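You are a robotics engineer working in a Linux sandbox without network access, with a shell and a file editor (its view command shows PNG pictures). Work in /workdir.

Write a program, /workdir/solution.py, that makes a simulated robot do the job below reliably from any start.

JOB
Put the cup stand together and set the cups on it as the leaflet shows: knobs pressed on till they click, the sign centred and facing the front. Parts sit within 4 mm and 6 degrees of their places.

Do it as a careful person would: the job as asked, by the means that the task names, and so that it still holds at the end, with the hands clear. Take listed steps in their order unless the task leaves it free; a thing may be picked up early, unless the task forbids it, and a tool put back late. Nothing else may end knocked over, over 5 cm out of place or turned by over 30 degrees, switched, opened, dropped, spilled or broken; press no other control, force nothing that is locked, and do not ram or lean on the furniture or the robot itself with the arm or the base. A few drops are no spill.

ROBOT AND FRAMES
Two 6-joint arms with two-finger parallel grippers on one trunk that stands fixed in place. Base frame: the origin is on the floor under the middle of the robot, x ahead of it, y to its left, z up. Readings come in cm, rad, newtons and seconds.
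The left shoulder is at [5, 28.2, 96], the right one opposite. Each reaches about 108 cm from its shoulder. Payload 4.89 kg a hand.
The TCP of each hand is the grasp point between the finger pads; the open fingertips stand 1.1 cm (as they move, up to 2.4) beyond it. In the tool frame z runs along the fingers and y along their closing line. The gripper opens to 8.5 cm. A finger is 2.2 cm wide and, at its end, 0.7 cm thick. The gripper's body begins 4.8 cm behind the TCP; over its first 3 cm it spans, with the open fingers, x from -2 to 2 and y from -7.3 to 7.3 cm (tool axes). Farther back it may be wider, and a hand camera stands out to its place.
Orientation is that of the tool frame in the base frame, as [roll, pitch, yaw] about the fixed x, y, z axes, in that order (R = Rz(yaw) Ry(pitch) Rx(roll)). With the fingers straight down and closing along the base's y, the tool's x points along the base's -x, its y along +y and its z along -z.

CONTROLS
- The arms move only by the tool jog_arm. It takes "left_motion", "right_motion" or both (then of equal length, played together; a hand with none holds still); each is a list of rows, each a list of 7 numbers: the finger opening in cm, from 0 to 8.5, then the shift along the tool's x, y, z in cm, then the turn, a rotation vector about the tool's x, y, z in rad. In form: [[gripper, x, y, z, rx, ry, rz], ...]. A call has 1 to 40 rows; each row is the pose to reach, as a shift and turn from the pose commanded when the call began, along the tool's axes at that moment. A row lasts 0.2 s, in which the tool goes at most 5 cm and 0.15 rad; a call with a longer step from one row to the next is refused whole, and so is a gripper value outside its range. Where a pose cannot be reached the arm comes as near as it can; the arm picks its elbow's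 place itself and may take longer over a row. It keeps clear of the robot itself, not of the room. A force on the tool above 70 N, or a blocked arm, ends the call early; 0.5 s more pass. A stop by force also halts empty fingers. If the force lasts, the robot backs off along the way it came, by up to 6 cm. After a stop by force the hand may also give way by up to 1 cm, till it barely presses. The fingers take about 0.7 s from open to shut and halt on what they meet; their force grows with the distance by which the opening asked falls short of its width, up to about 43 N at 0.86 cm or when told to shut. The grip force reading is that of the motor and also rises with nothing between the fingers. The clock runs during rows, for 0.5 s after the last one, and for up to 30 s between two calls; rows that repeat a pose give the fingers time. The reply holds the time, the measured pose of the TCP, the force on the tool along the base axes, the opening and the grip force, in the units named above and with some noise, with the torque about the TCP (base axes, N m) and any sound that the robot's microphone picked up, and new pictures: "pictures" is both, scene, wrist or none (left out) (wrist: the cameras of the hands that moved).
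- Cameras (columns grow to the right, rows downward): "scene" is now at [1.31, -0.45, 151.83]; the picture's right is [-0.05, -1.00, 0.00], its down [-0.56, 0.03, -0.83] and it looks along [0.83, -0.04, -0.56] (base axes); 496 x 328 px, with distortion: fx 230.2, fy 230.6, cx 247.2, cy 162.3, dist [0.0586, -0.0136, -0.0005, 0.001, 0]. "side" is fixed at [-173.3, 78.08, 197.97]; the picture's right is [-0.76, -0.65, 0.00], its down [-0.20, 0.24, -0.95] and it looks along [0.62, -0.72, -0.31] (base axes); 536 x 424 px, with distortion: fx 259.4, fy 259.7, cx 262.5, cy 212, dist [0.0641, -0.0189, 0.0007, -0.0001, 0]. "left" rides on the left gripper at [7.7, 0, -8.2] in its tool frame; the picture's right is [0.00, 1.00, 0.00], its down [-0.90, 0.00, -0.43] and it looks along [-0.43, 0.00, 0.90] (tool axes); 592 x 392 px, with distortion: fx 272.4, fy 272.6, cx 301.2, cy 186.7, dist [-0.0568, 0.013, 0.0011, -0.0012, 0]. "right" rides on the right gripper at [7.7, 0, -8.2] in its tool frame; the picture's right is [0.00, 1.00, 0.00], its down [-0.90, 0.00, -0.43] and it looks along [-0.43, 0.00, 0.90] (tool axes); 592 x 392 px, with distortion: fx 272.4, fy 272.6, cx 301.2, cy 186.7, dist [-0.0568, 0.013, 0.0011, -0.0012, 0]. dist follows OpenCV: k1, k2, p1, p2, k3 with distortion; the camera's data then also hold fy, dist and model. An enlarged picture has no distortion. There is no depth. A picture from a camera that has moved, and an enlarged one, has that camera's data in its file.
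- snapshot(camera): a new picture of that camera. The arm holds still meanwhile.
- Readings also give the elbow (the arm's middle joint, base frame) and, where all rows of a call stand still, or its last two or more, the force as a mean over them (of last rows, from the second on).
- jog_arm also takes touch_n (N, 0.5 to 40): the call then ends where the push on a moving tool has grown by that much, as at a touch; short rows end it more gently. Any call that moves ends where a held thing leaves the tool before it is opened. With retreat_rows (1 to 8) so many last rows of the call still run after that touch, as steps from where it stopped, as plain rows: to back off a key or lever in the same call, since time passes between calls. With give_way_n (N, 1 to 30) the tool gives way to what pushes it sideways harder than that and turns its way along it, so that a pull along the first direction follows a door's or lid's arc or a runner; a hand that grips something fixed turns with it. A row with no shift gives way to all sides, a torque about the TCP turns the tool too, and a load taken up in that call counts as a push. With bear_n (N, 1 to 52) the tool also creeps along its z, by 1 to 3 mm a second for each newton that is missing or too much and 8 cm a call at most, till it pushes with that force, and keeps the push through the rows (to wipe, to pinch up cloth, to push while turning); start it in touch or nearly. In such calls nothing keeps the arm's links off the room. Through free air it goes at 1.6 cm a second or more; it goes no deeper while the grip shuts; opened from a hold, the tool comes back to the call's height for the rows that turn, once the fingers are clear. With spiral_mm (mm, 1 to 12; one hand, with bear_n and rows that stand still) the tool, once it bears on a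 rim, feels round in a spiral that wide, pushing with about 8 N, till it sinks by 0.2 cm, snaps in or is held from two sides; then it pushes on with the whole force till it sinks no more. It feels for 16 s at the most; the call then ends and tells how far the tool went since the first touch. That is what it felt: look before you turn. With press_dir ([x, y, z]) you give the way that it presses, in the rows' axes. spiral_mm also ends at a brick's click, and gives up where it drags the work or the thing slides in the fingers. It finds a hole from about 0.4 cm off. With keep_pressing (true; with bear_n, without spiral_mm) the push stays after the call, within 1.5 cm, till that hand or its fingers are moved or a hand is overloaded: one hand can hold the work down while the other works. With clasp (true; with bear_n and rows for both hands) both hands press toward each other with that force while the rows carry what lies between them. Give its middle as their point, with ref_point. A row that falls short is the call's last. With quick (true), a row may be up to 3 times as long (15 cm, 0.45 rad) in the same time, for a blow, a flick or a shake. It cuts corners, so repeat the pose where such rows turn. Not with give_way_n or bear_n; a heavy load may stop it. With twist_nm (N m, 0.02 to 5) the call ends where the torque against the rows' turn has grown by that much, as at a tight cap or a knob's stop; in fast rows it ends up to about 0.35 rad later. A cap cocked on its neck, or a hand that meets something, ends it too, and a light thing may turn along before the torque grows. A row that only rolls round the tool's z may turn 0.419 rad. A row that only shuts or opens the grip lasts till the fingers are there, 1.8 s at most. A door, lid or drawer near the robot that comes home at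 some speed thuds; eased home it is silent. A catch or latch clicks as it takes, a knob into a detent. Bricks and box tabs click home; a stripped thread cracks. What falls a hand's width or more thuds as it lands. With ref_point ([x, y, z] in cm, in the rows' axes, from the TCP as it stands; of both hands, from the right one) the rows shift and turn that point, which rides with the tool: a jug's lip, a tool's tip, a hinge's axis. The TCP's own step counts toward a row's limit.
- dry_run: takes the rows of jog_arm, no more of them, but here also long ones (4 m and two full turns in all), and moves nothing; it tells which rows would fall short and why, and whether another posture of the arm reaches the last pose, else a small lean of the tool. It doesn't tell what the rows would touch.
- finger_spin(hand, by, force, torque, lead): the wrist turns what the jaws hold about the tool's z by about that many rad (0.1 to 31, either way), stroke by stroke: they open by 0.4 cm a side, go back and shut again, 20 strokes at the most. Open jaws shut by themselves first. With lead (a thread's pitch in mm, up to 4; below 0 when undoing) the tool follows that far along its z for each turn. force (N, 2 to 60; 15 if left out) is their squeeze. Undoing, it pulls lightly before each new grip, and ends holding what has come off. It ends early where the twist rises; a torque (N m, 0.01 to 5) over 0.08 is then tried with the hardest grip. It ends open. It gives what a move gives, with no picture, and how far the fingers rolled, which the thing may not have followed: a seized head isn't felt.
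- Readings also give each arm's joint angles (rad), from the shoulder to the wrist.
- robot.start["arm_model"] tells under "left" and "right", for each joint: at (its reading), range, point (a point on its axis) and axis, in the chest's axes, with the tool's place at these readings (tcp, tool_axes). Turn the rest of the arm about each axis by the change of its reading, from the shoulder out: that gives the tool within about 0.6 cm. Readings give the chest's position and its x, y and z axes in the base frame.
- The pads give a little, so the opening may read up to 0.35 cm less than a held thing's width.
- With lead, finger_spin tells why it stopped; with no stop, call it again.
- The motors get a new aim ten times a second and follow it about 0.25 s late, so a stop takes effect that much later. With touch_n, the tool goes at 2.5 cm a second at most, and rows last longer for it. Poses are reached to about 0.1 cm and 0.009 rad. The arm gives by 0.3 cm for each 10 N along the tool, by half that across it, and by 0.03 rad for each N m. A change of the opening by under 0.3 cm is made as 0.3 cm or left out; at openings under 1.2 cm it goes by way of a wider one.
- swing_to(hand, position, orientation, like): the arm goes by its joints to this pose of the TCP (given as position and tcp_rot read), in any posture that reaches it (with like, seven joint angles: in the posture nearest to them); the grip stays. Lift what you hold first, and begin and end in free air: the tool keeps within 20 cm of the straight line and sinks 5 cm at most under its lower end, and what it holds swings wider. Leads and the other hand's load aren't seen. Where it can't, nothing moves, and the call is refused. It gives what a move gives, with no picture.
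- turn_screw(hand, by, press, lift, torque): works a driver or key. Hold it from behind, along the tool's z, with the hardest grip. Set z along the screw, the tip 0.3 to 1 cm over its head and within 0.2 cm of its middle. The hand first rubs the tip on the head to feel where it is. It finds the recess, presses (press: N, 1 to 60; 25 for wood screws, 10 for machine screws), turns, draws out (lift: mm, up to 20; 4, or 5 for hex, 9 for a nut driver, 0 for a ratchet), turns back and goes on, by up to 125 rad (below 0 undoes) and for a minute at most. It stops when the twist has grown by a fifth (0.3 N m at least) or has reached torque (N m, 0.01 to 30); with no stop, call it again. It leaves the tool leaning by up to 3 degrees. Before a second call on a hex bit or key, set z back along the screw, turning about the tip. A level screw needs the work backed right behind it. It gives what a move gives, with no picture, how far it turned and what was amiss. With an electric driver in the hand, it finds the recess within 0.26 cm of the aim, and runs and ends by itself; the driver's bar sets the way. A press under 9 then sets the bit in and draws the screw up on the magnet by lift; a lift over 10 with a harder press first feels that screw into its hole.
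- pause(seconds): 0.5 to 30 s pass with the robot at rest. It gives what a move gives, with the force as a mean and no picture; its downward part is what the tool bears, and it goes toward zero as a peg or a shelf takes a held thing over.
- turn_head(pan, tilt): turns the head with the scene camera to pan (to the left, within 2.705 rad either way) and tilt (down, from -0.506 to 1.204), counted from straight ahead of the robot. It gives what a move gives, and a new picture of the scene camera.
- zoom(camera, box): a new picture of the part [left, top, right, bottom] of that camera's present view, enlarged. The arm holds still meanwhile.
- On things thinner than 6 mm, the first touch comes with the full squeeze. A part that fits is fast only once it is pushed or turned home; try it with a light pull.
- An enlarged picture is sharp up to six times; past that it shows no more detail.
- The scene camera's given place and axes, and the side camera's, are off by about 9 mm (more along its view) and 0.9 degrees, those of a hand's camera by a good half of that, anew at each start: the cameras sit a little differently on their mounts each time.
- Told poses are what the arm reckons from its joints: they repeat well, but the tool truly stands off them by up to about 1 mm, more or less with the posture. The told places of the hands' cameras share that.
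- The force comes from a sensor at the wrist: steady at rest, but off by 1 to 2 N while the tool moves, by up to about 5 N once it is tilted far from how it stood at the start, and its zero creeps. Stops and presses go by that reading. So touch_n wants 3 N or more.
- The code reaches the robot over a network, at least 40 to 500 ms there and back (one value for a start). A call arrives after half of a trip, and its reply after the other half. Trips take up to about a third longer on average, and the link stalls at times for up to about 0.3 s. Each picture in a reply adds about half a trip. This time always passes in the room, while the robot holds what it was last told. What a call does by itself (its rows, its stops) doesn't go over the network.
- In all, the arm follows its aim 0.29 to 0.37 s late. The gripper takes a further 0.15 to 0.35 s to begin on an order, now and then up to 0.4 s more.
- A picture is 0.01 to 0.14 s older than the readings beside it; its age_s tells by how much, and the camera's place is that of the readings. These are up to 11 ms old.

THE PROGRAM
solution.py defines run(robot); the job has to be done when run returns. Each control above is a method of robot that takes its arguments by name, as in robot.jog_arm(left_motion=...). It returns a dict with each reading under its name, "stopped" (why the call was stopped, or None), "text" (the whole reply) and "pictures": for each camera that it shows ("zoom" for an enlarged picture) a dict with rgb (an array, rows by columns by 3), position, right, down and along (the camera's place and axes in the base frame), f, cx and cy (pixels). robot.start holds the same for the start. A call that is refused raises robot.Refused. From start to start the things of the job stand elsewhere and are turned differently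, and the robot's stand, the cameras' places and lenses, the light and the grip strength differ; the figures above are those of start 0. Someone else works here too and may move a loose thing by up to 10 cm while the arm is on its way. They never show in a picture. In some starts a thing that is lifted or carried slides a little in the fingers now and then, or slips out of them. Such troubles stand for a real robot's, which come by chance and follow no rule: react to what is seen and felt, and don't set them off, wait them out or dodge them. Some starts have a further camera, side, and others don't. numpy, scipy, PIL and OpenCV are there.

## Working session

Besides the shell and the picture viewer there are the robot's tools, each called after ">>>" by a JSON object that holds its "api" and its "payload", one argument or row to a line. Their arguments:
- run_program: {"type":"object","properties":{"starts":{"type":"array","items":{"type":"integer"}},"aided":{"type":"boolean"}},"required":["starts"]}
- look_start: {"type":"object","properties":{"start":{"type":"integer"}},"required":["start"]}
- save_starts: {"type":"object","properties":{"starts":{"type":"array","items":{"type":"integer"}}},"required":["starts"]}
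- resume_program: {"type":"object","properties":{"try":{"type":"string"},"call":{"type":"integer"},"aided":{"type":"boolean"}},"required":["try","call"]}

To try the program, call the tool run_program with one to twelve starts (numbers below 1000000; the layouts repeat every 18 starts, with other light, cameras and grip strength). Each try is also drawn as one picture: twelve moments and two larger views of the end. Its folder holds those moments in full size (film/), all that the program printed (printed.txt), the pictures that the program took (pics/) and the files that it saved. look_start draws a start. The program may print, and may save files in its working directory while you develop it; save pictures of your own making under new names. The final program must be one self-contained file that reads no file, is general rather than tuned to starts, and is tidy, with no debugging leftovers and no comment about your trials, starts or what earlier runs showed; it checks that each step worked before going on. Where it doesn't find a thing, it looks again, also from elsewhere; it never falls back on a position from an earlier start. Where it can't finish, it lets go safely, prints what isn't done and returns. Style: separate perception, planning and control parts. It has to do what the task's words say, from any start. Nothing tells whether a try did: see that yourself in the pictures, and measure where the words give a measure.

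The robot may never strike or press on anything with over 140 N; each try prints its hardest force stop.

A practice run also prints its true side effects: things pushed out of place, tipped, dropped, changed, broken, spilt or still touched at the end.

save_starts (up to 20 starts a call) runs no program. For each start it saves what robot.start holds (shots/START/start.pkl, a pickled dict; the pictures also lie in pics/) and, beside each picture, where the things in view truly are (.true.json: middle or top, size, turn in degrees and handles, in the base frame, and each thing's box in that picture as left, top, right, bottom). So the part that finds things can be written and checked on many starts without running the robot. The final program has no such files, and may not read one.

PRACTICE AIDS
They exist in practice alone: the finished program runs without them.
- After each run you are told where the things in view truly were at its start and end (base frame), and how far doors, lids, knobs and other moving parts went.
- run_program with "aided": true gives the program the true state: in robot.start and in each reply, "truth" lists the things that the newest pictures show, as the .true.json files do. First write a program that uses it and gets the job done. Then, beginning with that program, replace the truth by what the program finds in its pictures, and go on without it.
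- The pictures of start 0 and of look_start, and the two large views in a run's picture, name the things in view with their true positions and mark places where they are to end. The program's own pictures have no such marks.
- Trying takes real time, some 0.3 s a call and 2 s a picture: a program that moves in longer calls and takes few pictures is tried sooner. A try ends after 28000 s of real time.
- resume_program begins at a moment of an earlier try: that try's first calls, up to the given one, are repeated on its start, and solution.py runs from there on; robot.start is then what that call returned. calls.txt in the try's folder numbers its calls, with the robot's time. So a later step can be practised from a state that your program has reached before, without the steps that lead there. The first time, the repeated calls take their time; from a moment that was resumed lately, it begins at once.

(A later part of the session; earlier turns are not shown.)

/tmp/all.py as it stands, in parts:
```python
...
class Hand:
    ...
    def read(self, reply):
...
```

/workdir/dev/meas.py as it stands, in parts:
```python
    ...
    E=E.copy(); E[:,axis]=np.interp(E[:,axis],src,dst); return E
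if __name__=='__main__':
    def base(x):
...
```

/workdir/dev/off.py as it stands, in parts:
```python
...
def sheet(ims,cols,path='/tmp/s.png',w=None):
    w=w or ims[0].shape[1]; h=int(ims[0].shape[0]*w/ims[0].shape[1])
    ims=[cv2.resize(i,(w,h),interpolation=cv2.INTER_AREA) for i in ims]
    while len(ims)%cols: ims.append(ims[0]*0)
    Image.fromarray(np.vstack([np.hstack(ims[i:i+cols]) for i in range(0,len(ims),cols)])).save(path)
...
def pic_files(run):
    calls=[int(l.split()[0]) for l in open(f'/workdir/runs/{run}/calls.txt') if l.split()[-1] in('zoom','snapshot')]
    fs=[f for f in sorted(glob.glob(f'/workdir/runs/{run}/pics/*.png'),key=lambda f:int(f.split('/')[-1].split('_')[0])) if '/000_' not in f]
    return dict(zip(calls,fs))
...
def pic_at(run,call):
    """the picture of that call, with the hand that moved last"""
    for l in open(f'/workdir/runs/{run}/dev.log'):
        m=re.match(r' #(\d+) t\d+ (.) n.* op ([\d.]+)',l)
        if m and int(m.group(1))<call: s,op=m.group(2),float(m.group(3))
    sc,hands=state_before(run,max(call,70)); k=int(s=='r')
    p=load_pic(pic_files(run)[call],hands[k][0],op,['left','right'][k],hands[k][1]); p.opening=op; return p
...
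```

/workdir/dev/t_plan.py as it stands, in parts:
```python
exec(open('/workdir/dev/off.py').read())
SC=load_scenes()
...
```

>>> {"api": "run_program", "payload": {
  "starts": [146,147,148,149,150,151,152,153,154,155,156,157]
}}

```text
start 146: the program ran to its end; ended at 2679 s after 956 calls; force stops 0; side effects: stand knob00 on the floor; picture: runs/022_start146/film.png
truly, at the start (base frame, cm): cup stand base middle [87.3, -13.7, 74.0], turned -92.0 degrees; stepped side middle [90.2, -32.1, 80.6], turned -89.0 degrees; sign post middle [77.2, -32.3, 83.0], turned -89.0 degrees; stepped side middle [90.3, -37.7, 80.6], turned -89.0 degrees; sign post middle [77.3, -37.9, 83.0], turned -89.0 degrees; stand shelf middle [84.4, 6.0, 73.6], turned -178.0 degrees; green sipping cup middle [74.8, -45.5, 74.6], turned -180.0 degrees; green sipping cup middle [83.2, -54.5, 74.6], turned 10.0 degrees; stand shelf middle [80.5, 15.1, 73.6], turned -5.0 degrees; white sipping cup middle [84.2, -46.1, 74.6], turned 159.0 degrees; white sipping cup middle [99.5, -46.0, 74.6], turned 168.0 degrees; stand shelf middle [93.1, 29.6, 73.6], turned 176.0 degrees; red sipping cup middle [91.8, -45.5, 74.6], turned -180.0 degrees; red sipping cup middle [74.8, -53.5, 74.6], turned -180.0 degrees; cup sign middle [67.4, -44.5, 76.3], turned -94.0 degrees; black knob middle [62.7, -1.9, 74.0], turned -102.0 degrees
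truly, at the end (base frame, cm): cup stand base middle [79.7, -13.7, 74.0], turned -85.0 degrees; stepped side middle [77.3, -3.9, 80.3], turned -85.0 degrees; sign post middle [77.2, -32.3, 83.0], turned -89.0 degrees; stepped side middle [79.2, -23.8, 80.3], turned -85.0 degrees; sign post middle [77.3, -37.9, 83.0], turned -89.0 degrees; stand shelf middle [84.4, 6.0, 73.6], turned -178.0 degrees; green sipping cup middle [74.8, -45.5, 74.6], turned -180.0 degrees; green sipping cup middle [83.2, -54.5, 74.6], turned 10.0 degrees; stand shelf middle [80.5, 15.1, 73.6], turned -5.0 degrees; white sipping cup middle [84.2, -46.1, 74.6], turned 159.0 degrees; white sipping cup middle [99.5, -46.0, 74.6], turned 168.0 degrees; stand shelf middle [62.0, -15.1, 74.3], turned 79.0 degrees; red sipping cup middle [91.8, -45.5, 74.6], turned -180.0 degrees; red sipping cup middle [74.8, -53.5, 74.6], turned -180.0 degrees; cup sign middle [67.4, -44.5, 76.3], turned -94.0 degrees; black knob middle [20.6, -10.6, 0.9], turned 166.0 degrees
Stopped, because a shelf was not found.
Not in place: 3 x shelf
calls 956 real 4616 setbacks ['#54 the knob is not where it was', '#106 retry DROP side', '#109 dropped', '#166 stopped in row 7 (right hand): the held thing left the tool; the commanded pose is now the meas', '#224 retry DROP shelf', '#227 dropped', '#331 a shelf was not found', '#427 a shelf was not found', '#535 a shelf was not found', '#643 a shelf was not found', '#739 a shelf was not found', '#847 a shelf was not found', '#955 a shelf was not found']

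start 147: the program ran to its end; ended at 2905 s after 919 calls; force stops 0; side effects: none; picture: runs/022_start147/film.png
truly, at the start (base frame, cm): cup stand base middle [90.0, 3.7, 74.0], turned -89.0 degrees; stepped side middle [86.2, -17.0, 80.6], turned -93.0 degrees; sign post middle [73.2, -16.3, 83.0], turned -93.0 degrees; stepped side middle [85.9, -22.6, 80.6], turned -93.0 degrees; sign post middle [72.9, -21.9, 83.0], turned -93.0 degrees; stand shelf middle [80.0, 22.4, 73.6], turned -3.0 degrees; green sipping cup middle [72.6, -30.8, 74.6], turned 175.0 degrees; green sipping cup middle [84.9, -38.8, 74.6], turned 177.0 degrees; stand shelf middle [77.0, 32.2, 73.6], turned 5.0 degrees; white sipping cup middle [80.5, -31.2, 74.6], turned -92.0 degrees; white sipping cup middle [103.7, -38.1, 74.6], turned 158.0 degrees; stand shelf middle [83.9, 41.3, 73.6], turned -179.0 degrees; red sipping cup middle [95.0, -32.0, 74.6], turned -153.0 degrees; red sipping cup middle [76.6, -39.4, 74.6], turned 161.0 degrees; cup sign middle [64.8, -30.0, 76.3], turned -88.0 degrees; black knob middle [73.0, 1.6, 74.0], turned -79.0 degrees
truly, at the end (base frame, cm): cup stand base middle [78.4, 2.1, 74.0], turned -88.0 degrees; stepped side middle [76.6, 12.1, 80.3], turned -88.0 degrees; sign post middle [87.7, 12.5, 82.9], turned -88.0 degrees; stepped side middle [77.2, -7.9, 80.3], turned -88.0 degrees; sign post middle [88.4, -7.5, 82.9], turned 93.0 degrees; stand shelf middle [76.9, 2.1, 81.3], turned -88.0 degrees; green sipping cup middle [72.6, -30.9, 74.6], turned 175.0 degrees; green sipping cup middle [84.9, -38.8, 74.6], turned 177.0 degrees; stand shelf middle [70.9, 1.9, 77.8], turned -88.0 degrees; white sipping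 cup middle [80.5, -31.2, 74.6], turned -92.0 degrees; white sipping cup middle [103.7, -38.1, 74.6], turned 158.0 degrees; stand shelf middle [82.9, 2.3, 84.8], turned 92.0 degrees; red sipping cup middle [95.0, -32.0, 74.6], turned -153.0 degrees; red sipping cup middle [76.6, -39.4, 74.6], turned 161.0 degrees; cup sign middle [72.6, -16.2, 77.8], turned -81.0 degrees; black knob middle [62.4, 0.0, 74.0], turned -93.0 degrees
Stopped, because a sign was not found.
Not in place: 1 x sign
calls 919 real 4663 setbacks ['#187 the shelf is not where it was', '#231 stopped in row 5 (left hand): the held thing left the tool; the commanded pose is now the measu', '#262 stopped in row 12 (left hand): the held thing left the tool; the commanded pose is now the meas', '#357 retry DROP post', '#360 dropped', '#431 retry DROP sign', '#434 dropped', '#516 a sign was not found', '#548 the sign cannot be brought to its seat', '#634 a sign was not found', '#720 a sign was not found', '#806 a sign was not found', '#832 the sign cannot be brought to its seat', '#918 a sign was not found']

start 148: the program ran to its end; ended at 1331 s after 474 calls; force stops 0; side effects: none; picture: runs/022_start148/film.png
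truly, at the start (base frame, cm): cup stand base middle [87.7, -2.8, 74.0], turned -82.0 degrees; stepped side middle [87.3, -22.4, 80.6], turned -90.0 degrees; sign post middle [74.3, -22.4, 83.0], turned -90.0 degrees; stepped side middle [87.3, -28.0, 80.6], turned -90.0 degrees; sign post middle [74.3, -28.0, 83.0], turned -90.0 degrees; stand shelf middle [78.4, 18.3, 73.6], turned 1.0 degrees; green sipping cup middle [74.5, -36.2, 74.6], turned 171.0 degrees; green sipping cup middle [82.3, -44.7, 74.6], turned 136.0 degrees; stand shelf middle [87.5, 30.3, 73.6], turned 11.0 degrees; white sipping cup middle [84.0, -35.5, 74.6], turned 179.0 degrees; white sipping cup middle [101.5, -42.6, 74.6], turned -164.0 degrees; stand shelf middle [75.3, 40.1, 73.6], turned 0.0 degrees; red sipping cup middle [92.8, -36.5, 74.6], turned -159.0 degrees; red sipping cup middle [73.8, -44.8, 74.6], turned -179.0 degrees; cup sign middle [66.3, -33.6, 76.3], turned -83.0 degrees; black knob middle [70.2, 8.1, 74.0], turned -72.0 degrees
truly, at the end (base frame, cm): cup stand base middle [74.0, -2.7, 74.0], turned -88.0 degrees; stepped side middle [72.1, 7.3, 80.3], turned -88.0 degrees; sign post middle [74.3, -22.4, 83.0], turned -90.0 degrees; stepped side middle [73.0, -12.7, 80.3], turned -88.0 degrees; sign post middle [74.3, -28.0, 83.0], turned -90.0 degrees; stand shelf middle [72.6, -2.7, 81.3], turned -88.0 degrees; green sipping cup middle [74.5, -36.2, 74.6], turned 171.0 degrees; green sipping cup middle [82.3, -44.7, 74.6], turned 136.0 degrees; stand shelf middle [90.3, 0.0, 74.6], turned -97.0 degrees; white sipping cup middle [84.0, -35.5, 74.6], turned 179.0 degrees; white sipping cup middle [101.5, -42.6, 74.6], turned -164.0 degrees; stand shelf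 middle [66.5, -3.0, 77.8], turned -88.0 degrees; red sipping cup middle [92.8, -36.5, 74.6], turned -159.0 degrees; red sipping cup middle [73.8, -44.8, 74.6], turned -179.0 degrees; cup sign middle [66.3, -33.6, 76.3], turned -83.0 degrees; black knob middle [62.9, 14.0, 74.0], turned -74.0 degrees
Stopped, because the shelf cannot be brought to its seat.
Not in place: 1 x shelf
calls 474 real 2236 setbacks ['#161 retry DROP side', '#164 dropped', '#193 stopped in row 5 (right hand): the held thing left the tool; the commanded pose is now the meas', '#292 retry DROP shelf', '#295 dropped', '#342 retry DROP shelf', '#345 dropped', '#365 the shelf cannot be brought to its seat', '#383 the shelf cannot be brought to its seat', '#401 the shelf cannot be brought to its seat', '#419 the shelf cannot be brought to its seat', '#437 the shelf cannot be brought to its seat', '#455 the shelf cannot be brought to its seat', '#473 the shelf cannot be brought to its seat']

start 149: the program ran to its end; ended at 1064 s after 412 calls; force stops 0; side effects: none; picture: runs/022_start149/film.png
truly, at the start (base frame, cm): cup stand base middle [94.4, -12.6, 74.0], turned -91.0 degrees; stepped side middle [91.8, -32.1, 80.6], turned -93.0 degrees; sign post middle [78.8, -31.5, 83.0], turned -93.0 degrees; stepped side middle [91.6, -37.7, 80.6], turned -93.0 degrees; sign post middle [78.6, -37.1, 83.0], turned -93.0 degrees; stand shelf middle [82.0, 6.9, 73.6], turned -180.0 degrees; green sipping cup middle [81.0, -46.2, 74.6], turned 179.0 degrees; green sipping cup middle [87.5, -55.1, 74.6], turned 174.0 degrees; stand shelf middle [82.7, 15.5, 73.6], turned -4.0 degrees; white sipping cup middle [87.9, -46.7, 74.6], turned -172.0 degrees; white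 sipping cup middle [98.5, -54.4, 74.6], turned -54.0 degrees; stand shelf middle [85.9, 27.6, 73.6], turned 13.0 degrees; red sipping cup middle [96.3, -47.0, 74.6], turned -179.0 degrees; red sipping cup middle [78.9, -53.5, 74.6], turned -170.0 degrees; cup sign middle [69.8, -44.7, 76.3], turned -95.0 degrees; black knob middle [72.6, 0.9, 74.0], turned -83.0 degrees
truly, at the end (base frame, cm): cup stand base middle [79.3, -12.2, 74.0], turned -88.0 degrees; stepped side middle [77.4, -2.3, 80.3], turned -88.0 degrees; sign post middle [78.8, -31.5, 83.0], turned -93.0 degrees; stepped side middle [78.2, -22.2, 80.3], turned -87.0 degrees; sign post middle [78.6, -37.1, 83.0], turned -93.0 degrees; stand shelf middle [77.8, -12.3, 81.3], turned 92.0 degrees; green sipping cup middle [81.0, -46.2, 74.6], turned 179.0 degrees; green sipping cup middle [87.5, -55.1, 74.6], turned 174.0 degrees; stand shelf middle [83.8, -12.0, 84.8], turned 92.0 degrees; white sipping cup middle [87.9, -46.7, 74.6], turned -172.0 degrees; white sipping cup middle [98.5, -54.4, 74.6], turned -54.0 degrees; stand shelf middle [71.7, -12.5, 77.8], turned -88.0 degrees; red sipping cup middle [96.3, -47.0, 74.6], turned -179.0 degrees; red sipping cup middle [78.9, -53.5, 74.6], turned -170.0 degrees; cup sign middle [69.8, -44.7, 76.3], turned -95.0 degrees; black knob middle [69.5, 23.3, 74.0], turned 35.0 degrees
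calls 412 real 1499 setbacks ['#126 the knob has left the fingers', '#216 retry DROP side', '#219 dropped', '#295 retry DROP shelf', '#298 dropped', '#356 retry DROP shelf', '#359 dropped']

start 150: the program ran to its end; ended at 2871 s after 904 calls; force stops 0; side effects: none; picture: runs/022_start150/film.png
truly, at the start (base frame, cm): cup stand base middle [87.4, -3.2, 74.0], turned -98.0 degrees; stepped side middle [87.3, -22.4, 80.6], turned -90.0 degrees; sign post middle [74.3, -22.4, 83.0], turned -90.0 degrees; stepped side middle [87.3, -28.0, 80.6], turned -90.0 degrees; sign post middle [74.3, -28.0, 83.0], turned -90.0 degrees; stand shelf middle [80.3, 17.7, 73.6], turned -3.0 degrees; green sipping cup middle [75.3, -36.1, 74.6], turned 171.0 degrees; green sipping cup middle [83.5, -44.0, 74.6], turned 173.0 degrees; stand shelf middle [80.7, 29.2, 73.6], turned 0.0 degrees; white sipping cup middle [82.6, -36.0, 74.6], turned -173.0 degrees; white sipping cup middle [102.3, -41.2, 74.6], turned 35.0 degrees; stand shelf middle [75.7, 39.4, 73.6], turned -6.0 degrees; red sipping cup middle [93.1, -35.6, 74.6], turned -178.0 degrees; red sipping cup middle [74.8, -46.6, 74.6], turned 177.0 degrees; cup sign middle [67.1, -33.9, 76.3], turned -93.0 degrees; black knob middle [70.2, 9.3, 74.0], turned -54.0 degrees
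truly, at the end (base frame, cm): cup stand base middle [73.8, -3.1, 74.0], turned -90.0 degrees; stepped side middle [72.4, 6.9, 80.3], turned -90.0 degrees; sign post middle [83.6, 6.8, 82.9], turned 90.0 degrees; stepped side middle [72.2, -13.1, 80.3], turned -91.0 degrees; sign post middle [83.4, -13.2, 82.9], turned 89.0 degrees; stand shelf middle [66.3, -3.0, 77.8], turned -91.0 degrees; green sipping cup middle [75.4, -36.4, 74.6], turned 170.0 degrees; green sipping cup middle [83.5, -44.0, 74.6], turned 173.0 degrees; stand shelf middle [72.3, -3.1, 81.3], turned -90.0 degrees; white sipping cup middle [82.6, -36.0, 74.6], turned -173.0 degrees; white sipping cup middle [102.3, -41.2, 74.6], turned 35.0 degrees; stand shelf middle [78.4, -3.1, 84.8], turned -91.0 degrees; red sipping cup middle [93.1, -35.6, 74.6], turned -178.0 degrees; red sipping cup middle [74.8, -46.6, 74.6], turned 177.0 degrees; cup sign middle [72.5, -22.8, 79.2], turned -87.0 degrees; black knob middle [64.4, 33.5, 74.0], turned -85.0 degrees
Stopped, because a sign was not found.
Not in place: 1 x sign
calls 904 real 4362 setbacks ['#238 the shelf is not where it was', '#316 retry DROP post', '#319 dropped', '#413 retry DROP sign', '#416 dropped', '#489 a sign was not found', '#559 a sign was not found', '#629 a sign was not found', '#699 a sign was not found', '#769 a sign was not found', '#839 a sign was not found', '#903 a sign was not found']

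start 151: the program ran to its end; ended at 2622 s after 861 calls; force stops 0; side effects: none; picture: runs/022_start151/film.png
truly, at the start (base frame, cm): cup stand base middle [88.0, -6.5, 74.0], turned -91.0 degrees; stepped side middle [96.3, -27.2, 80.6], turned -96.0 degrees; sign post middle [83.4, -25.9, 83.0], turned -96.0 degrees; stepped side middle [95.8, -32.8, 80.6], turned -96.0 degrees; sign post middle [82.8, -31.5, 83.0], turned -96.0 degrees; stand shelf middle [84.8, 12.0, 73.6], turned 0.0 degrees; green sipping cup middle [81.2, -41.1, 74.6], turned -179.0 degrees; green sipping cup middle [87.9, -48.8, 74.6], turned 158.0 degrees; stand shelf middle [86.5, 21.5, 73.6], turned -176.0 degrees; white sipping cup middle [88.3, -40.5, 74.6], turned 180.0 degrees; white sipping cup middle [103.2, -48.8, 74.6], turned 17.0 degrees; stand shelf middle [79.4, 32.4, 73.6], turned 6.0 degrees; red sipping cup middle [103.1, -40.7, 74.6], turned 169.0 degrees; red sipping cup middle [79.9, -48.5, 74.6], turned 178.0 degrees; cup sign middle [72.0, -36.0, 76.3], turned -91.0 degrees; black knob middle [68.5, 7.2, 74.0], turned -109.0 degrees
truly, at the end (base frame, cm): cup stand base middle [79.2, -7.7, 74.0], turned -87.0 degrees; stepped side middle [78.2, -17.8, 80.3], turned -87.0 degrees; sign post middle [83.4, -25.9, 83.0], turned -96.0 degrees; stepped side middle [77.2, 2.2, 80.3], turned -87.0 degrees; sign post middle [82.1, -19.6, 75.8], turned -156.0 degrees; stand shelf middle [77.7, -7.8, 81.3], turned -87.0 degrees; green sipping cup middle [81.2, -41.1, 74.6], turned -179.0 degrees; green sipping cup middle [87.9, -48.8, 74.6], turned 158.0 degrees; stand shelf middle [71.8, -8.1, 77.8], turned 93.0 degrees; white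 sipping cup middle [88.3, -40.5, 74.6], turned 180.0 degrees; white sipping cup middle [103.2, -48.8, 74.6], turned 17.0 degrees; stand shelf middle [83.7, -7.4, 84.8], turned -87.0 degrees; red sipping cup middle [103.1, -40.7, 74.6], turned 169.0 degrees; red sipping cup middle [79.9, -48.5, 74.6], turned 178.0 degrees; cup sign middle [72.0, -36.0, 76.3], turned -91.0 degrees; black knob middle [69.6, 18.0, 74.0], turned -139.0 degrees
Stopped, because a post was not found.
Not in place: 2 x post, 1 x sign
calls 861 real 4030 setbacks ['#270 retry DROP post', '#273 dropped', '#364 a post was not found', '#452 a post was not found', '#504 the post cannot be brought to its seat', '#594 a post was not found', '#682 a post was not found', '#772 a post was not found', '#860 a post was not found']

start 152: the program ran to its end; ended at 1054 s after 370 calls; force stops 0; side effects: none; picture: runs/022_start152/film.png
truly, at the start (base frame, cm): cup stand base middle [86.9, -1.3, 74.0], turned -88.0 degrees; stepped side middle [86.5, -20.7, 80.6], turned -89.0 degrees; sign post middle [73.5, -20.9, 83.0], turned -89.0 degrees; stepped side middle [86.6, -26.3, 80.6], turned -89.0 degrees; sign post middle [73.6, -26.5, 83.0], turned -89.0 degrees; stand shelf middle [79.8, 17.5, 73.6], turned 1.0 degrees; green sipping cup middle [75.5, -34.6, 74.6], turned 161.0 degrees; green sipping cup middle [82.4, -44.0, 74.6], turned -161.0 degrees; stand shelf middle [79.8, 25.7, 73.6], turned 0.0 degrees; white sipping cup middle [84.7, -36.9, 74.6], turned -180.0 degrees; white sipping cup middle [98.3, -44.7, 74.6], turned 126.0 degrees; stand shelf middle [78.0, 36.0, 73.6], turned -180.0 degrees; red sipping cup middle [95.8, -36.4, 74.6], turned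 -176.0 degrees; red sipping cup middle [74.8, -45.7, 74.6], turned 174.0 degrees; cup sign middle [65.4, -33.0, 76.3], turned -82.0 degrees; black knob middle [71.1, 6.7, 74.0], turned -119.0 degrees
truly, at the end (base frame, cm): cup stand base middle [74.5, -2.7, 74.0], turned -86.0 degrees; stepped side middle [72.3, 7.2, 80.3], turned -87.0 degrees; sign post middle [73.5, -20.9, 83.0], turned -89.0 degrees; stepped side middle [73.5, -12.8, 80.3], turned -86.0 degrees; sign post middle [73.6, -26.5, 83.0], turned -89.0 degrees; stand shelf middle [66.9, -3.2, 77.8], turned -86.0 degrees; green sipping cup middle [75.5, -34.6, 74.6], turned 161.0 degrees; green sipping cup middle [82.4, -44.0, 74.6], turned -161.0 degrees; stand shelf middle [72.9, -2.8, 81.3], turned -87.0 degrees; white sipping cup middle [84.7, -36.9, 74.6], turned -180.0 degrees; white sipping cup middle [98.3, -44.7, 74.6], turned 126.0 degrees; stand shelf middle [78.9, -2.5, 84.8], turned 93.0 degrees; red sipping cup middle [95.8, -36.4, 74.6], turned -176.0 degrees; red sipping cup middle [74.8, -45.7, 74.6], turned 174.0 degrees; cup sign middle [65.4, -33.0, 76.3], turned -82.0 degrees; black knob middle [70.9, 42.1, 74.0], turned -30.0 degrees
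calls 370 real 1432 setbacks ['#156 retry DROP side', '#159 dropped', '#247 retry DROP shelf', '#250 dropped', '#298 retry DROP shelf', '#301 dropped']

start 153: the program ran to its end; ended at 1019 s after 283 calls; force stops 0; side effects: none; picture: runs/022_start153/film.png
truly, at the start (base frame, cm): cup stand base middle [87.9, -2.0, 74.0], turned -5.0 degrees; stepped side middle [86.8, -23.0, 80.6], turned -92.0 degrees; sign post middle [73.8, -22.6, 83.0], turned -92.0 degrees; stepped side middle [86.6, -28.6, 80.6], turned -92.0 degrees; sign post middle [73.6, -28.2, 83.0], turned -92.0 degrees; stand shelf middle [86.3, 17.8, 73.6], turned 180.0 degrees; green sipping cup middle [70.8, -36.8, 74.6], turned -178.0 degrees; green sipping cup middle [83.1, -42.4, 74.6], turned -168.0 degrees; stand shelf middle [80.5, 26.0, 73.6], turned 4.0 degrees; white sipping cup middle [83.3, -35.5, 74.6], turned 180.0 degrees; white sipping cup middle [100.1, -44.8, 74.6], turned -160.0 degrees; stand shelf middle [76.8, 38.6, 73.6], turned 9.0 degrees; red sipping cup middle [93.9, -37.6, 74.6], turned 178.0 degrees; red sipping cup middle [72.5, -46.6, 74.6], turned 179.0 degrees; cup sign middle [63.8, -33.6, 76.3], turned -93.0 degrees; black knob middle [63.6, 14.7, 74.0], turned -47.0 degrees
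truly, at the end (base frame, cm): cup stand base middle [87.9, -2.0, 74.0], turned -5.0 degrees; stepped side middle [86.8, -23.0, 80.6], turned -92.0 degrees; sign post middle [73.8, -22.6, 83.0], turned -92.0 degrees; stepped side middle [86.6, -28.6, 80.6], turned -92.0 degrees; sign post middle [73.6, -28.2, 83.0], turned -92.0 degrees; stand shelf middle [86.3, 17.8, 73.6], turned 180.0 degrees; green sipping cup middle [70.8, -36.8, 74.6], turned -178.0 degrees; green sipping cup middle [83.1, -42.4, 74.6], turned -168.0 degrees; stand shelf middle [80.5, 26.0, 73.6], turned 4.0 degrees; white sipping cup middle [83.3, -35.5, 74.6], turned 180.0 degrees; white sipping cup middle [100.1, -44.8, 74.6], turned -160.0 degrees; stand shelf middle [76.8, 38.6, 73.6], turned 9.0 degrees; red sipping cup middle [93.9, -37.6, 74.6], turned 178.0 degrees; red sipping cup middle [72.5, -46.6, 74.6], turned 179.0 degrees; cup sign middle [63.8, -33.6, 76.3], turned -93.0 degrees; black knob middle [63.6, 14.7, 74.0], turned -47.0 degrees
Stopped, because a knob cannot be set aside.
Not in place: 2 x side, 3 x shelf, 2 x post, 1 x sign
calls 283 real 5621 setbacks ['#115 the knob cannot be set down', '#144 a knob cannot be set aside', '#162 a knob cannot be set aside', '#186 a knob cannot be set aside', '#210 a knob cannot be set aside', '#228 a knob cannot be set aside', '#246 a knob cannot be set aside', '#264 a knob cannot be set aside', '#282 a knob cannot be set aside']

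start 154: the program ran to its end; ended at 2846 s after 965 calls; force stops 0; side effects: stand post1 on the floor; picture: runs/022_start154/film.png
truly, at the start (base frame, cm): cup stand base middle [90.5, -7.7, 74.0], turned -98.0 degrees; stepped side middle [92.3, -27.4, 80.6], turned -90.0 degrees; sign post middle [79.3, -27.4, 83.0], turned -90.0 degrees; stepped side middle [92.3, -33.0, 80.6], turned -90.0 degrees; sign post middle [79.3, -33.0, 83.0], turned -90.0 degrees; stand shelf middle [84.4, 12.5, 73.6], turned 3.0 degrees; green sipping cup middle [77.6, -39.9, 74.6], turned -171.0 degrees; green sipping cup middle [89.0, -50.6, 74.6], turned 158.0 degrees; stand shelf middle [85.2, 23.2, 73.6], turned -1.0 degrees; white sipping cup middle [87.9, -41.5, 74.6], turned -171.0 degrees; white sipping cup middle [106.4, -44.0, 74.6], turned 172.0 degrees; stand shelf middle [80.9, 31.5, 73.6], turned 5.0 degrees; red sipping cup middle [97.3, -42.1, 74.6], turned 160.0 degrees; red sipping cup middle [81.6, -51.0, 74.6], turned -176.0 degrees; cup sign middle [69.5, -37.2, 76.3], turned -85.0 degrees; black knob middle [68.7, -5.4, 74.0], turned -121.0 degrees
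truly, at the end (base frame, cm): cup stand base middle [78.8, -7.6, 74.0], turned -91.0 degrees; stepped side middle [77.4, 2.5, 80.3], turned -91.0 degrees; sign post middle [88.7, 2.3, 82.9], turned 89.0 degrees; stepped side middle [77.2, -17.5, 80.3], turned -91.0 degrees; sign post middle [40.4, -66.9, 0.8], turned 115.0 degrees; stand shelf middle [77.3, -7.5, 81.3], turned -90.0 degrees; green sipping cup middle [77.6, -39.9, 74.6], turned -171.0 degrees; green sipping cup middle [89.0, -50.6, 74.6], turned 158.0 degrees; stand shelf middle [83.3, -7.7, 84.8], turned -91.0 degrees; white sipping cup middle [87.9, -41.5, 74.6], turned -171.0 degrees; white sipping cup middle [106.4, -44.0, 74.6], turned 172.0 degrees; stand shelf middle [71.4, -7.4, 77.8], turned -91.0 degrees; red sipping cup middle [97.3, -42.1, 74.6], turned 160.0 degrees; red sipping cup middle [81.6, -51.0, 74.6], turned -176.0 degrees; cup sign middle [69.4, -37.2, 76.3], turned -85.0 degrees; black knob middle [69.6, 18.0, 74.0], turned -62.0 degrees
Stopped, because a post was not found.
Not in place: 1 x post, 1 x sign
calls 965 real 4257 setbacks ['#88 the knob is not where it was', '#340 retry DROP post', '#343 dropped', '#434 a post was not found', '#522 a post was not found', '#610 a post was not found', '#700 a post was not found', '#788 a post was not found', '#876 a post was not found', '#964 a post was not found']

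start 155: the program ran to its end; ended at 3512 s after 1163 calls; force stops 0; side effects: none; picture: runs/022_start155/film.png
truly, at the start (base frame, cm): cup stand base middle [83.4, -1.7, 74.0], turned -94.0 degrees; stepped side middle [85.8, -21.4, 80.6], turned -89.0 degrees; sign post middle [72.8, -21.6, 83.0], turned -89.0 degrees; stepped side middle [85.9, -27.0, 80.6], turned -89.0 degrees; sign post middle [72.9, -27.2, 83.0], turned -89.0 degrees; stand shelf middle [79.3, 18.1, 73.6], turned -1.0 degrees; green sipping cup middle [73.6, -34.4, 74.6], turned -169.0 degrees; green sipping cup middle [83.6, -43.5, 74.6], turned -74.0 degrees; stand shelf middle [77.5, 26.1, 73.6], turned 3.0 degrees; white sipping cup middle [81.1, -35.0, 74.6], turned -172.0 degrees; white sipping cup middle [101.3, -32.9, 74.6], turned -157.0 degrees; stand shelf middle [87.0, 38.8, 73.6], turned -8.0 degrees; red sipping cup middle [92.8, -35.8, 74.6], turned 151.0 degrees; red sipping cup middle [73.6, -44.4, 74.6], turned 50.0 degrees; cup sign middle [65.0, -35.2, 76.3], turned -95.0 degrees; black knob middle [64.2, 11.0, 74.0], turned -95.0 degrees
truly, at the end (base frame, cm): cup stand base middle [73.8, -1.7, 74.0], turned -93.0 degrees; stepped side middle [72.9, 8.3, 80.3], turned -93.0 degrees; sign post middle [84.1, 7.7, 82.9], turned 87.0 degrees; stepped side middle [71.7, -11.6, 80.3], turned -93.0 degrees; sign post middle [82.9, -12.3, 82.9], turned 87.0 degrees; stand shelf middle [72.3, -1.7, 81.3], turned -93.0 degrees; green sipping cup middle [73.6, -34.4, 74.6], turned -169.0 degrees; green sipping cup middle [83.6, -43.5, 74.6], turned -74.0 degrees; stand shelf middle [66.4, -1.3, 77.8], turned -93.0 degrees; white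 sipping cup middle [81.1, -35.0, 74.6], turned -172.0 degrees; white sipping cup middle [101.3, -32.9, 74.6], turned -157.0 degrees; stand shelf middle [78.4, -2.1, 84.8], turned -93.0 degrees; red sipping cup middle [92.8, -35.8, 74.6], turned 151.0 degrees; red sipping cup middle [73.6, -44.4, 74.6], turned 50.0 degrees; cup sign middle [66.6, -24.3, 77.1], turned -86.0 degrees; black knob middle [79.5, 32.8, 74.0], turned -66.0 degrees
Stopped, because a sign was not found.
Not in place: 1 x sign
calls 1163 real 5132 setbacks ['#181 the shelf is not where it was', '#218 retry shelf', '#273 retry DROP post', '#276 dropped', '#386 retry DROP sign', '#389 dropped', '#476 a sign was not found', '#560 a sign was not found', '#695 a sign was not found', '#827 a sign was not found', '#941 a sign was not found', '#1048 a sign was not found', '#1162 a sign was not found']

start 156: the program ran to its end; ended at 1586 s after 546 calls; force stops 0; side effects: none; picture: runs/022_start156/film.png
truly, at the start (base frame, cm): cup stand base middle [86.0, -12.7, 74.0], turned -84.0 degrees; stepped side middle [87.3, -32.4, 80.6], turned -90.0 degrees; sign post middle [74.3, -32.4, 83.0], turned -90.0 degrees; stepped side middle [87.3, -38.0, 80.6], turned -90.0 degrees; sign post middle [74.3, -38.0, 83.0], turned -90.0 degrees; stand shelf middle [79.8, 7.0, 73.6], turned 0.0 degrees; green sipping cup middle [74.3, -44.9, 74.6], turned 174.0 degrees; green sipping cup middle [84.6, -55.8, 74.6], turned -172.0 degrees; stand shelf middle [78.3, 15.9, 73.6], turned -2.0 degrees; white sipping cup middle [83.1, -47.9, 74.6], turned -179.0 degrees; white sipping cup middle [96.6, -55.5, 74.6], turned -154.0 degrees; stand shelf middle [82.2, 28.4, 73.6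], turned 1.0 degrees; red sipping cup middle [97.6, -45.8, 74.6], turned -175.0 degrees; red sipping cup middle [75.8, -54.0, 74.6], turned -180.0 degrees; cup sign middle [66.3, -42.9, 76.3], turned -97.0 degrees; black knob middle [66.9, -0.9, 74.0], turned 31.0 degrees
truly, at the end (base frame, cm): cup stand base middle [81.7, -12.5, 74.0], turned -88.0 degrees; stepped side middle [79.8, -2.5, 80.3], turned -88.0 degrees; sign post middle [74.3, -32.4, 83.0], turned -90.0 degrees; stepped side middle [80.6, -22.5, 80.3], turned -88.0 degrees; sign post middle [74.3, -38.0, 83.0], turned -90.0 degrees; stand shelf middle [79.4, -7.2, 82.8], turned 72.0 degrees; green sipping cup middle [74.3, -44.9, 74.6], turned 174.0 degrees; green sipping cup middle [84.6, -55.8, 74.6], turned -172.0 degrees; stand shelf middle [78.3, 15.9, 73.6], turned -2.0 degrees; white sipping cup middle [83.1, -47.9, 74.6], turned -179.0 degrees; white sipping cup middle [96.6, -55.5, 74.6], turned -154.0 degrees; stand shelf middle [74.3, -12.8, 77.8], turned -88.0 degrees; red sipping cup middle [97.6, -45.8, 74.6], turned -175.0 degrees; red sipping cup middle [75.8, -54.0, 74.6], turned -180.0 degrees; cup sign middle [66.3, -42.9, 76.3], turned -97.0 degrees; black knob middle [66.9, -0.9, 74.0], turned 31.0 degrees
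Stopped, because a shelf was not found.
Not in place: 2 x shelf
calls 546 real 2526 setbacks ['#129 retry DROP side', '#132 dropped', '#203 retry DROP shelf', '#206 dropped', '#233 the shelf cannot be brought to its seat', '#257 the shelf cannot be brought to its seat', '#323 a shelf was not found', '#383 a shelf was not found', '#407 the shelf cannot be brought to its seat', '#479 a shelf was not found', '#545 a shelf was not found']

start 157: the program ran to its end; ended at 3841 s after 1235 calls; force stops 0; side effects: none; picture: runs/022_start157/film.png
truly, at the start (base frame, cm): cup stand base middle [89.9, -0.3, 74.0], turned -4.0 degrees; stepped side middle [92.3, -22.1, 80.6], turned -89.0 degrees; sign post middle [79.3, -22.2, 83.0], turned -89.0 degrees; stepped side middle [92.3, -27.7, 80.6], turned -89.0 degrees; sign post middle [79.3, -27.8, 83.0], turned -89.0 degrees; stand shelf middle [86.4, 20.8, 73.6], turned -2.0 degrees; green sipping cup middle [80.3, -35.8, 74.6], turned -156.0 degrees; green sipping cup middle [88.9, -43.5, 74.6], turned -111.0 degrees; stand shelf middle [80.7, 28.7, 73.6], turned 0.0 degrees; white sipping cup middle [89.5, -36.1, 74.6], turned -177.0 degrees; white sipping cup middle [108.7, -38.7, 74.6], turned 157.0 degrees; stand shelf middle [81.2, 39.9, 73.6], turned -4.0 degrees; red sipping cup middle [97.0, -36.4, 74.6], turned -157.0 degrees; red sipping cup middle [78.6, -46.2, 74.6], turned 172.0 degrees; cup sign middle [70.9, -35.8, 76.3], turned -93.0 degrees; black knob middle [72.5, 15.0, 74.0], turned -77.0 degrees
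truly, at the end (base frame, cm): cup stand base middle [79.8, -4.5, 74.0], turned 3.0 degrees; stepped side middle [89.9, -5.5, 80.3], turned 2.0 degrees; sign post middle [89.4, 5.6, 82.9], turned -177.0 degrees; stepped side middle [69.9, -6.5, 80.3], turned 3.0 degrees; sign post middle [69.4, 4.7, 82.9], turned -177.0 degrees; stand shelf middle [80.2, -12.0, 77.8], turned 2.0 degrees; green sipping cup middle [80.3, -35.8, 74.6], turned -156.0 degrees; green sipping cup middle [88.9, -43.5, 74.6], turned -111.0 degrees; stand shelf middle [79.9, -6.0, 81.3], turned 3.0 degrees; white sipping cup middle [89.5, -36.1, 74.6], turned -177.0 degrees; white sipping cup middle [108.7, -38.7, 74.6], turned 157.0 degrees; stand shelf middle [79.7, 0.0, 84.8], turned 3.0 degrees; red sipping cup middle [97.0, -36.4, 74.6], turned -157.0 degrees; red sipping cup middle [78.6, -46.2, 74.6], turned 172.0 degrees; cup sign middle [71.4, -20.4, 75.4], turned -2.0 degrees; black knob middle [72.5, 15.0, 74.0], turned -77.0 degrees
Stopped, because a sign was not found.
Not in place: 1 x sign
calls 1235 real 5216 setbacks ['#223 the shelf is not where it was', '#270 retry DROP post', '#273 dropped', '#390 retry DROP sign', '#393 dropped', '#510 a sign was not found', '#640 a sign was not found', '#764 a sign was not found', '#880 a sign was not found', '#996 a sign was not found', '#1112 a sign was not found', '#1234 a sign was not found']
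```

```bash
cd /workdir/dev; cat > /tmp/e1.py <<'E'
exec(open('/workdir/dev/off.py').read())
def drops(run):
    n=0; out=[]
    for l in open(f'/workdir/runs/{run}/dev.log'):
        m=re.match(r' #(\d+)',l)
        if m: n=int(m.group(1))
        if l.startswith('DROP'): out.append((n,l.strip()))
    return out
if __name__=='__main__' and len(sys.argv)>1:
    ims=[]
    for k in sys.argv[2:]:
        run=f'{sys.argv[1]}_start{k}'; d=drops(run); print(k,*d,sep='\n   ')
        fs=pic_files(run); after=[c for c in sorted(fs) if c>d[-1][0]][:4]
        for c in (after[1],after[3]):
            im=np.asarray(Image.open(fs[c]).convert('RGB')); im=(255*np.clip(im*(110/im.mean())/255,0,1)**.8).astype(np.uint8)[:260,60:532]
            im=cv2.resize(im,None,fx=1.6,fy=1.6,interpolation=cv2.INTER_CUBIC); cv2.putText(im,f'{k} #{c}',(5,20),0,.7,(255,255,0),2); ims.append(im)
    sheet(ims,2)
E
python /tmp/e1.py 022 147 150 155 157
```

```text
147
   (357, 'DROP post [ 74.73 -19.56  91.19   3.27   0.51 -72.93]')
   (431, 'DROP sign [ 76.2  -13.51  96.68   0.24   0.39 -87.32]')
150
   (316, 'DROP post [ 76.16 -25.04  91.11  -0.52   0.16 -53.3 ]')
   (413, 'DROP sign [ 75.57 -18.16  96.81   0.16  -0.34 -89.83]')
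155
   (273, 'DROP post [  77.8     1.     91.66    1.38   19.92 -149.92]')
   (386, 'DROP sign [ 69.84 -26.53  96.8    0.2   -0.21 -92.92]')
157
   (270, 'DROP post [  69.49    4.7    96.17    0.14    0.18 -177.52]')
   (390, 'DROP sign [ 75.47 -12.48  96.75   0.93   2.83 -37.79]')
```

View /tmp/s.png

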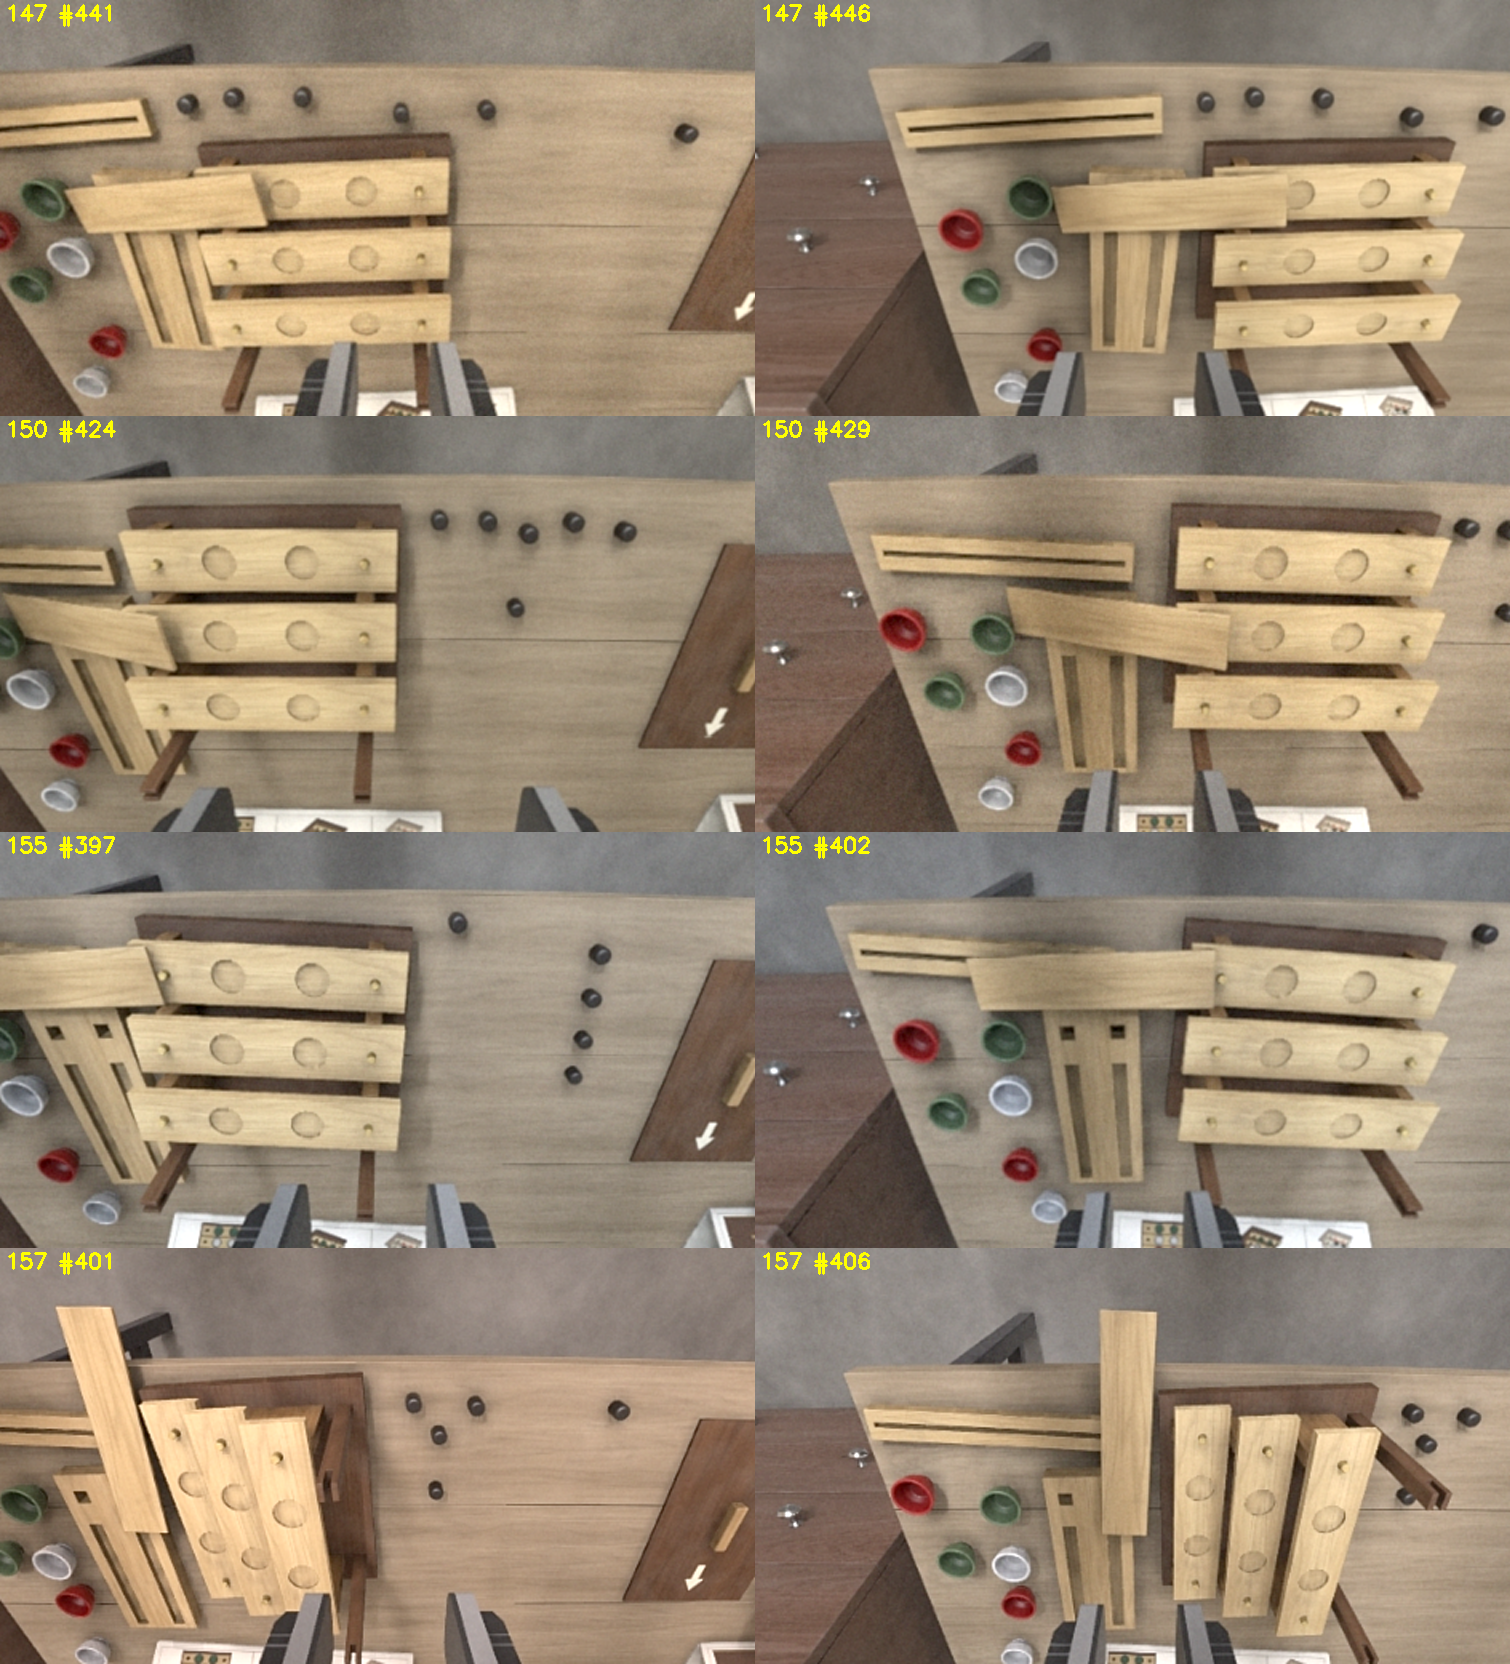

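```bash
cd /workdir/dev; python /tmp/e1.py 022 146 148 156 151; grep -h DROP ../runs/022_start{149,152,154}/dev.log
```

```text
146
   (106, 'DROP side [ 80.15 -10.09  80.02   0.45   0.12 -85.79]')
   (224, 'DROP shelf [ 72.77 -13.78  90.55  -0.16  -0.03 -83.11]')
148
   (161, 'DROP side [ 83.22 -14.6   80.08  -0.11   0.16 -89.5 ]')
   (292, 'DROP shelf [78.48 18.24 89.32 -0.21  0.11  0.61]')
   (342, 'DROP shelf [ 78.97  -1.39  90.68  -0.01  -0.16 -84.2 ]')
156
   (129, 'DROP side [ 80.46 -22.54  94.15  -0.07  -0.07 -88.02]')
   (203, 'DROP shelf [  79.96   -7.88   90.13   -2.14   -0.8  -110.04]')
151
   (270, 'DROP post [ 81.66 -10.69  96.94  18.21  -1.2   17.72]')
DROP side [ 78.76 -23.01  96.14  -0.06  -0.25 -87.71]
DROP shelf [ 79.63  -5.59  90.22   0.84   2.05 -55.34]
DROP shelf [83.67 -0.4  90.61 -2.5   5.01 54.9 ]
DROP side [ 84.69 -17.14  80.04   0.46   0.28 -89.07]
DROP shelf [  79.64   25.59   87.71    0.27   -0.14 -179.91]
DROP shelf [77.83 35.92 89.18 -0.21  0.23  0.49]
DROP post [ 79.32 -29.99  91.19  -0.62   4.59 -60.49]
```

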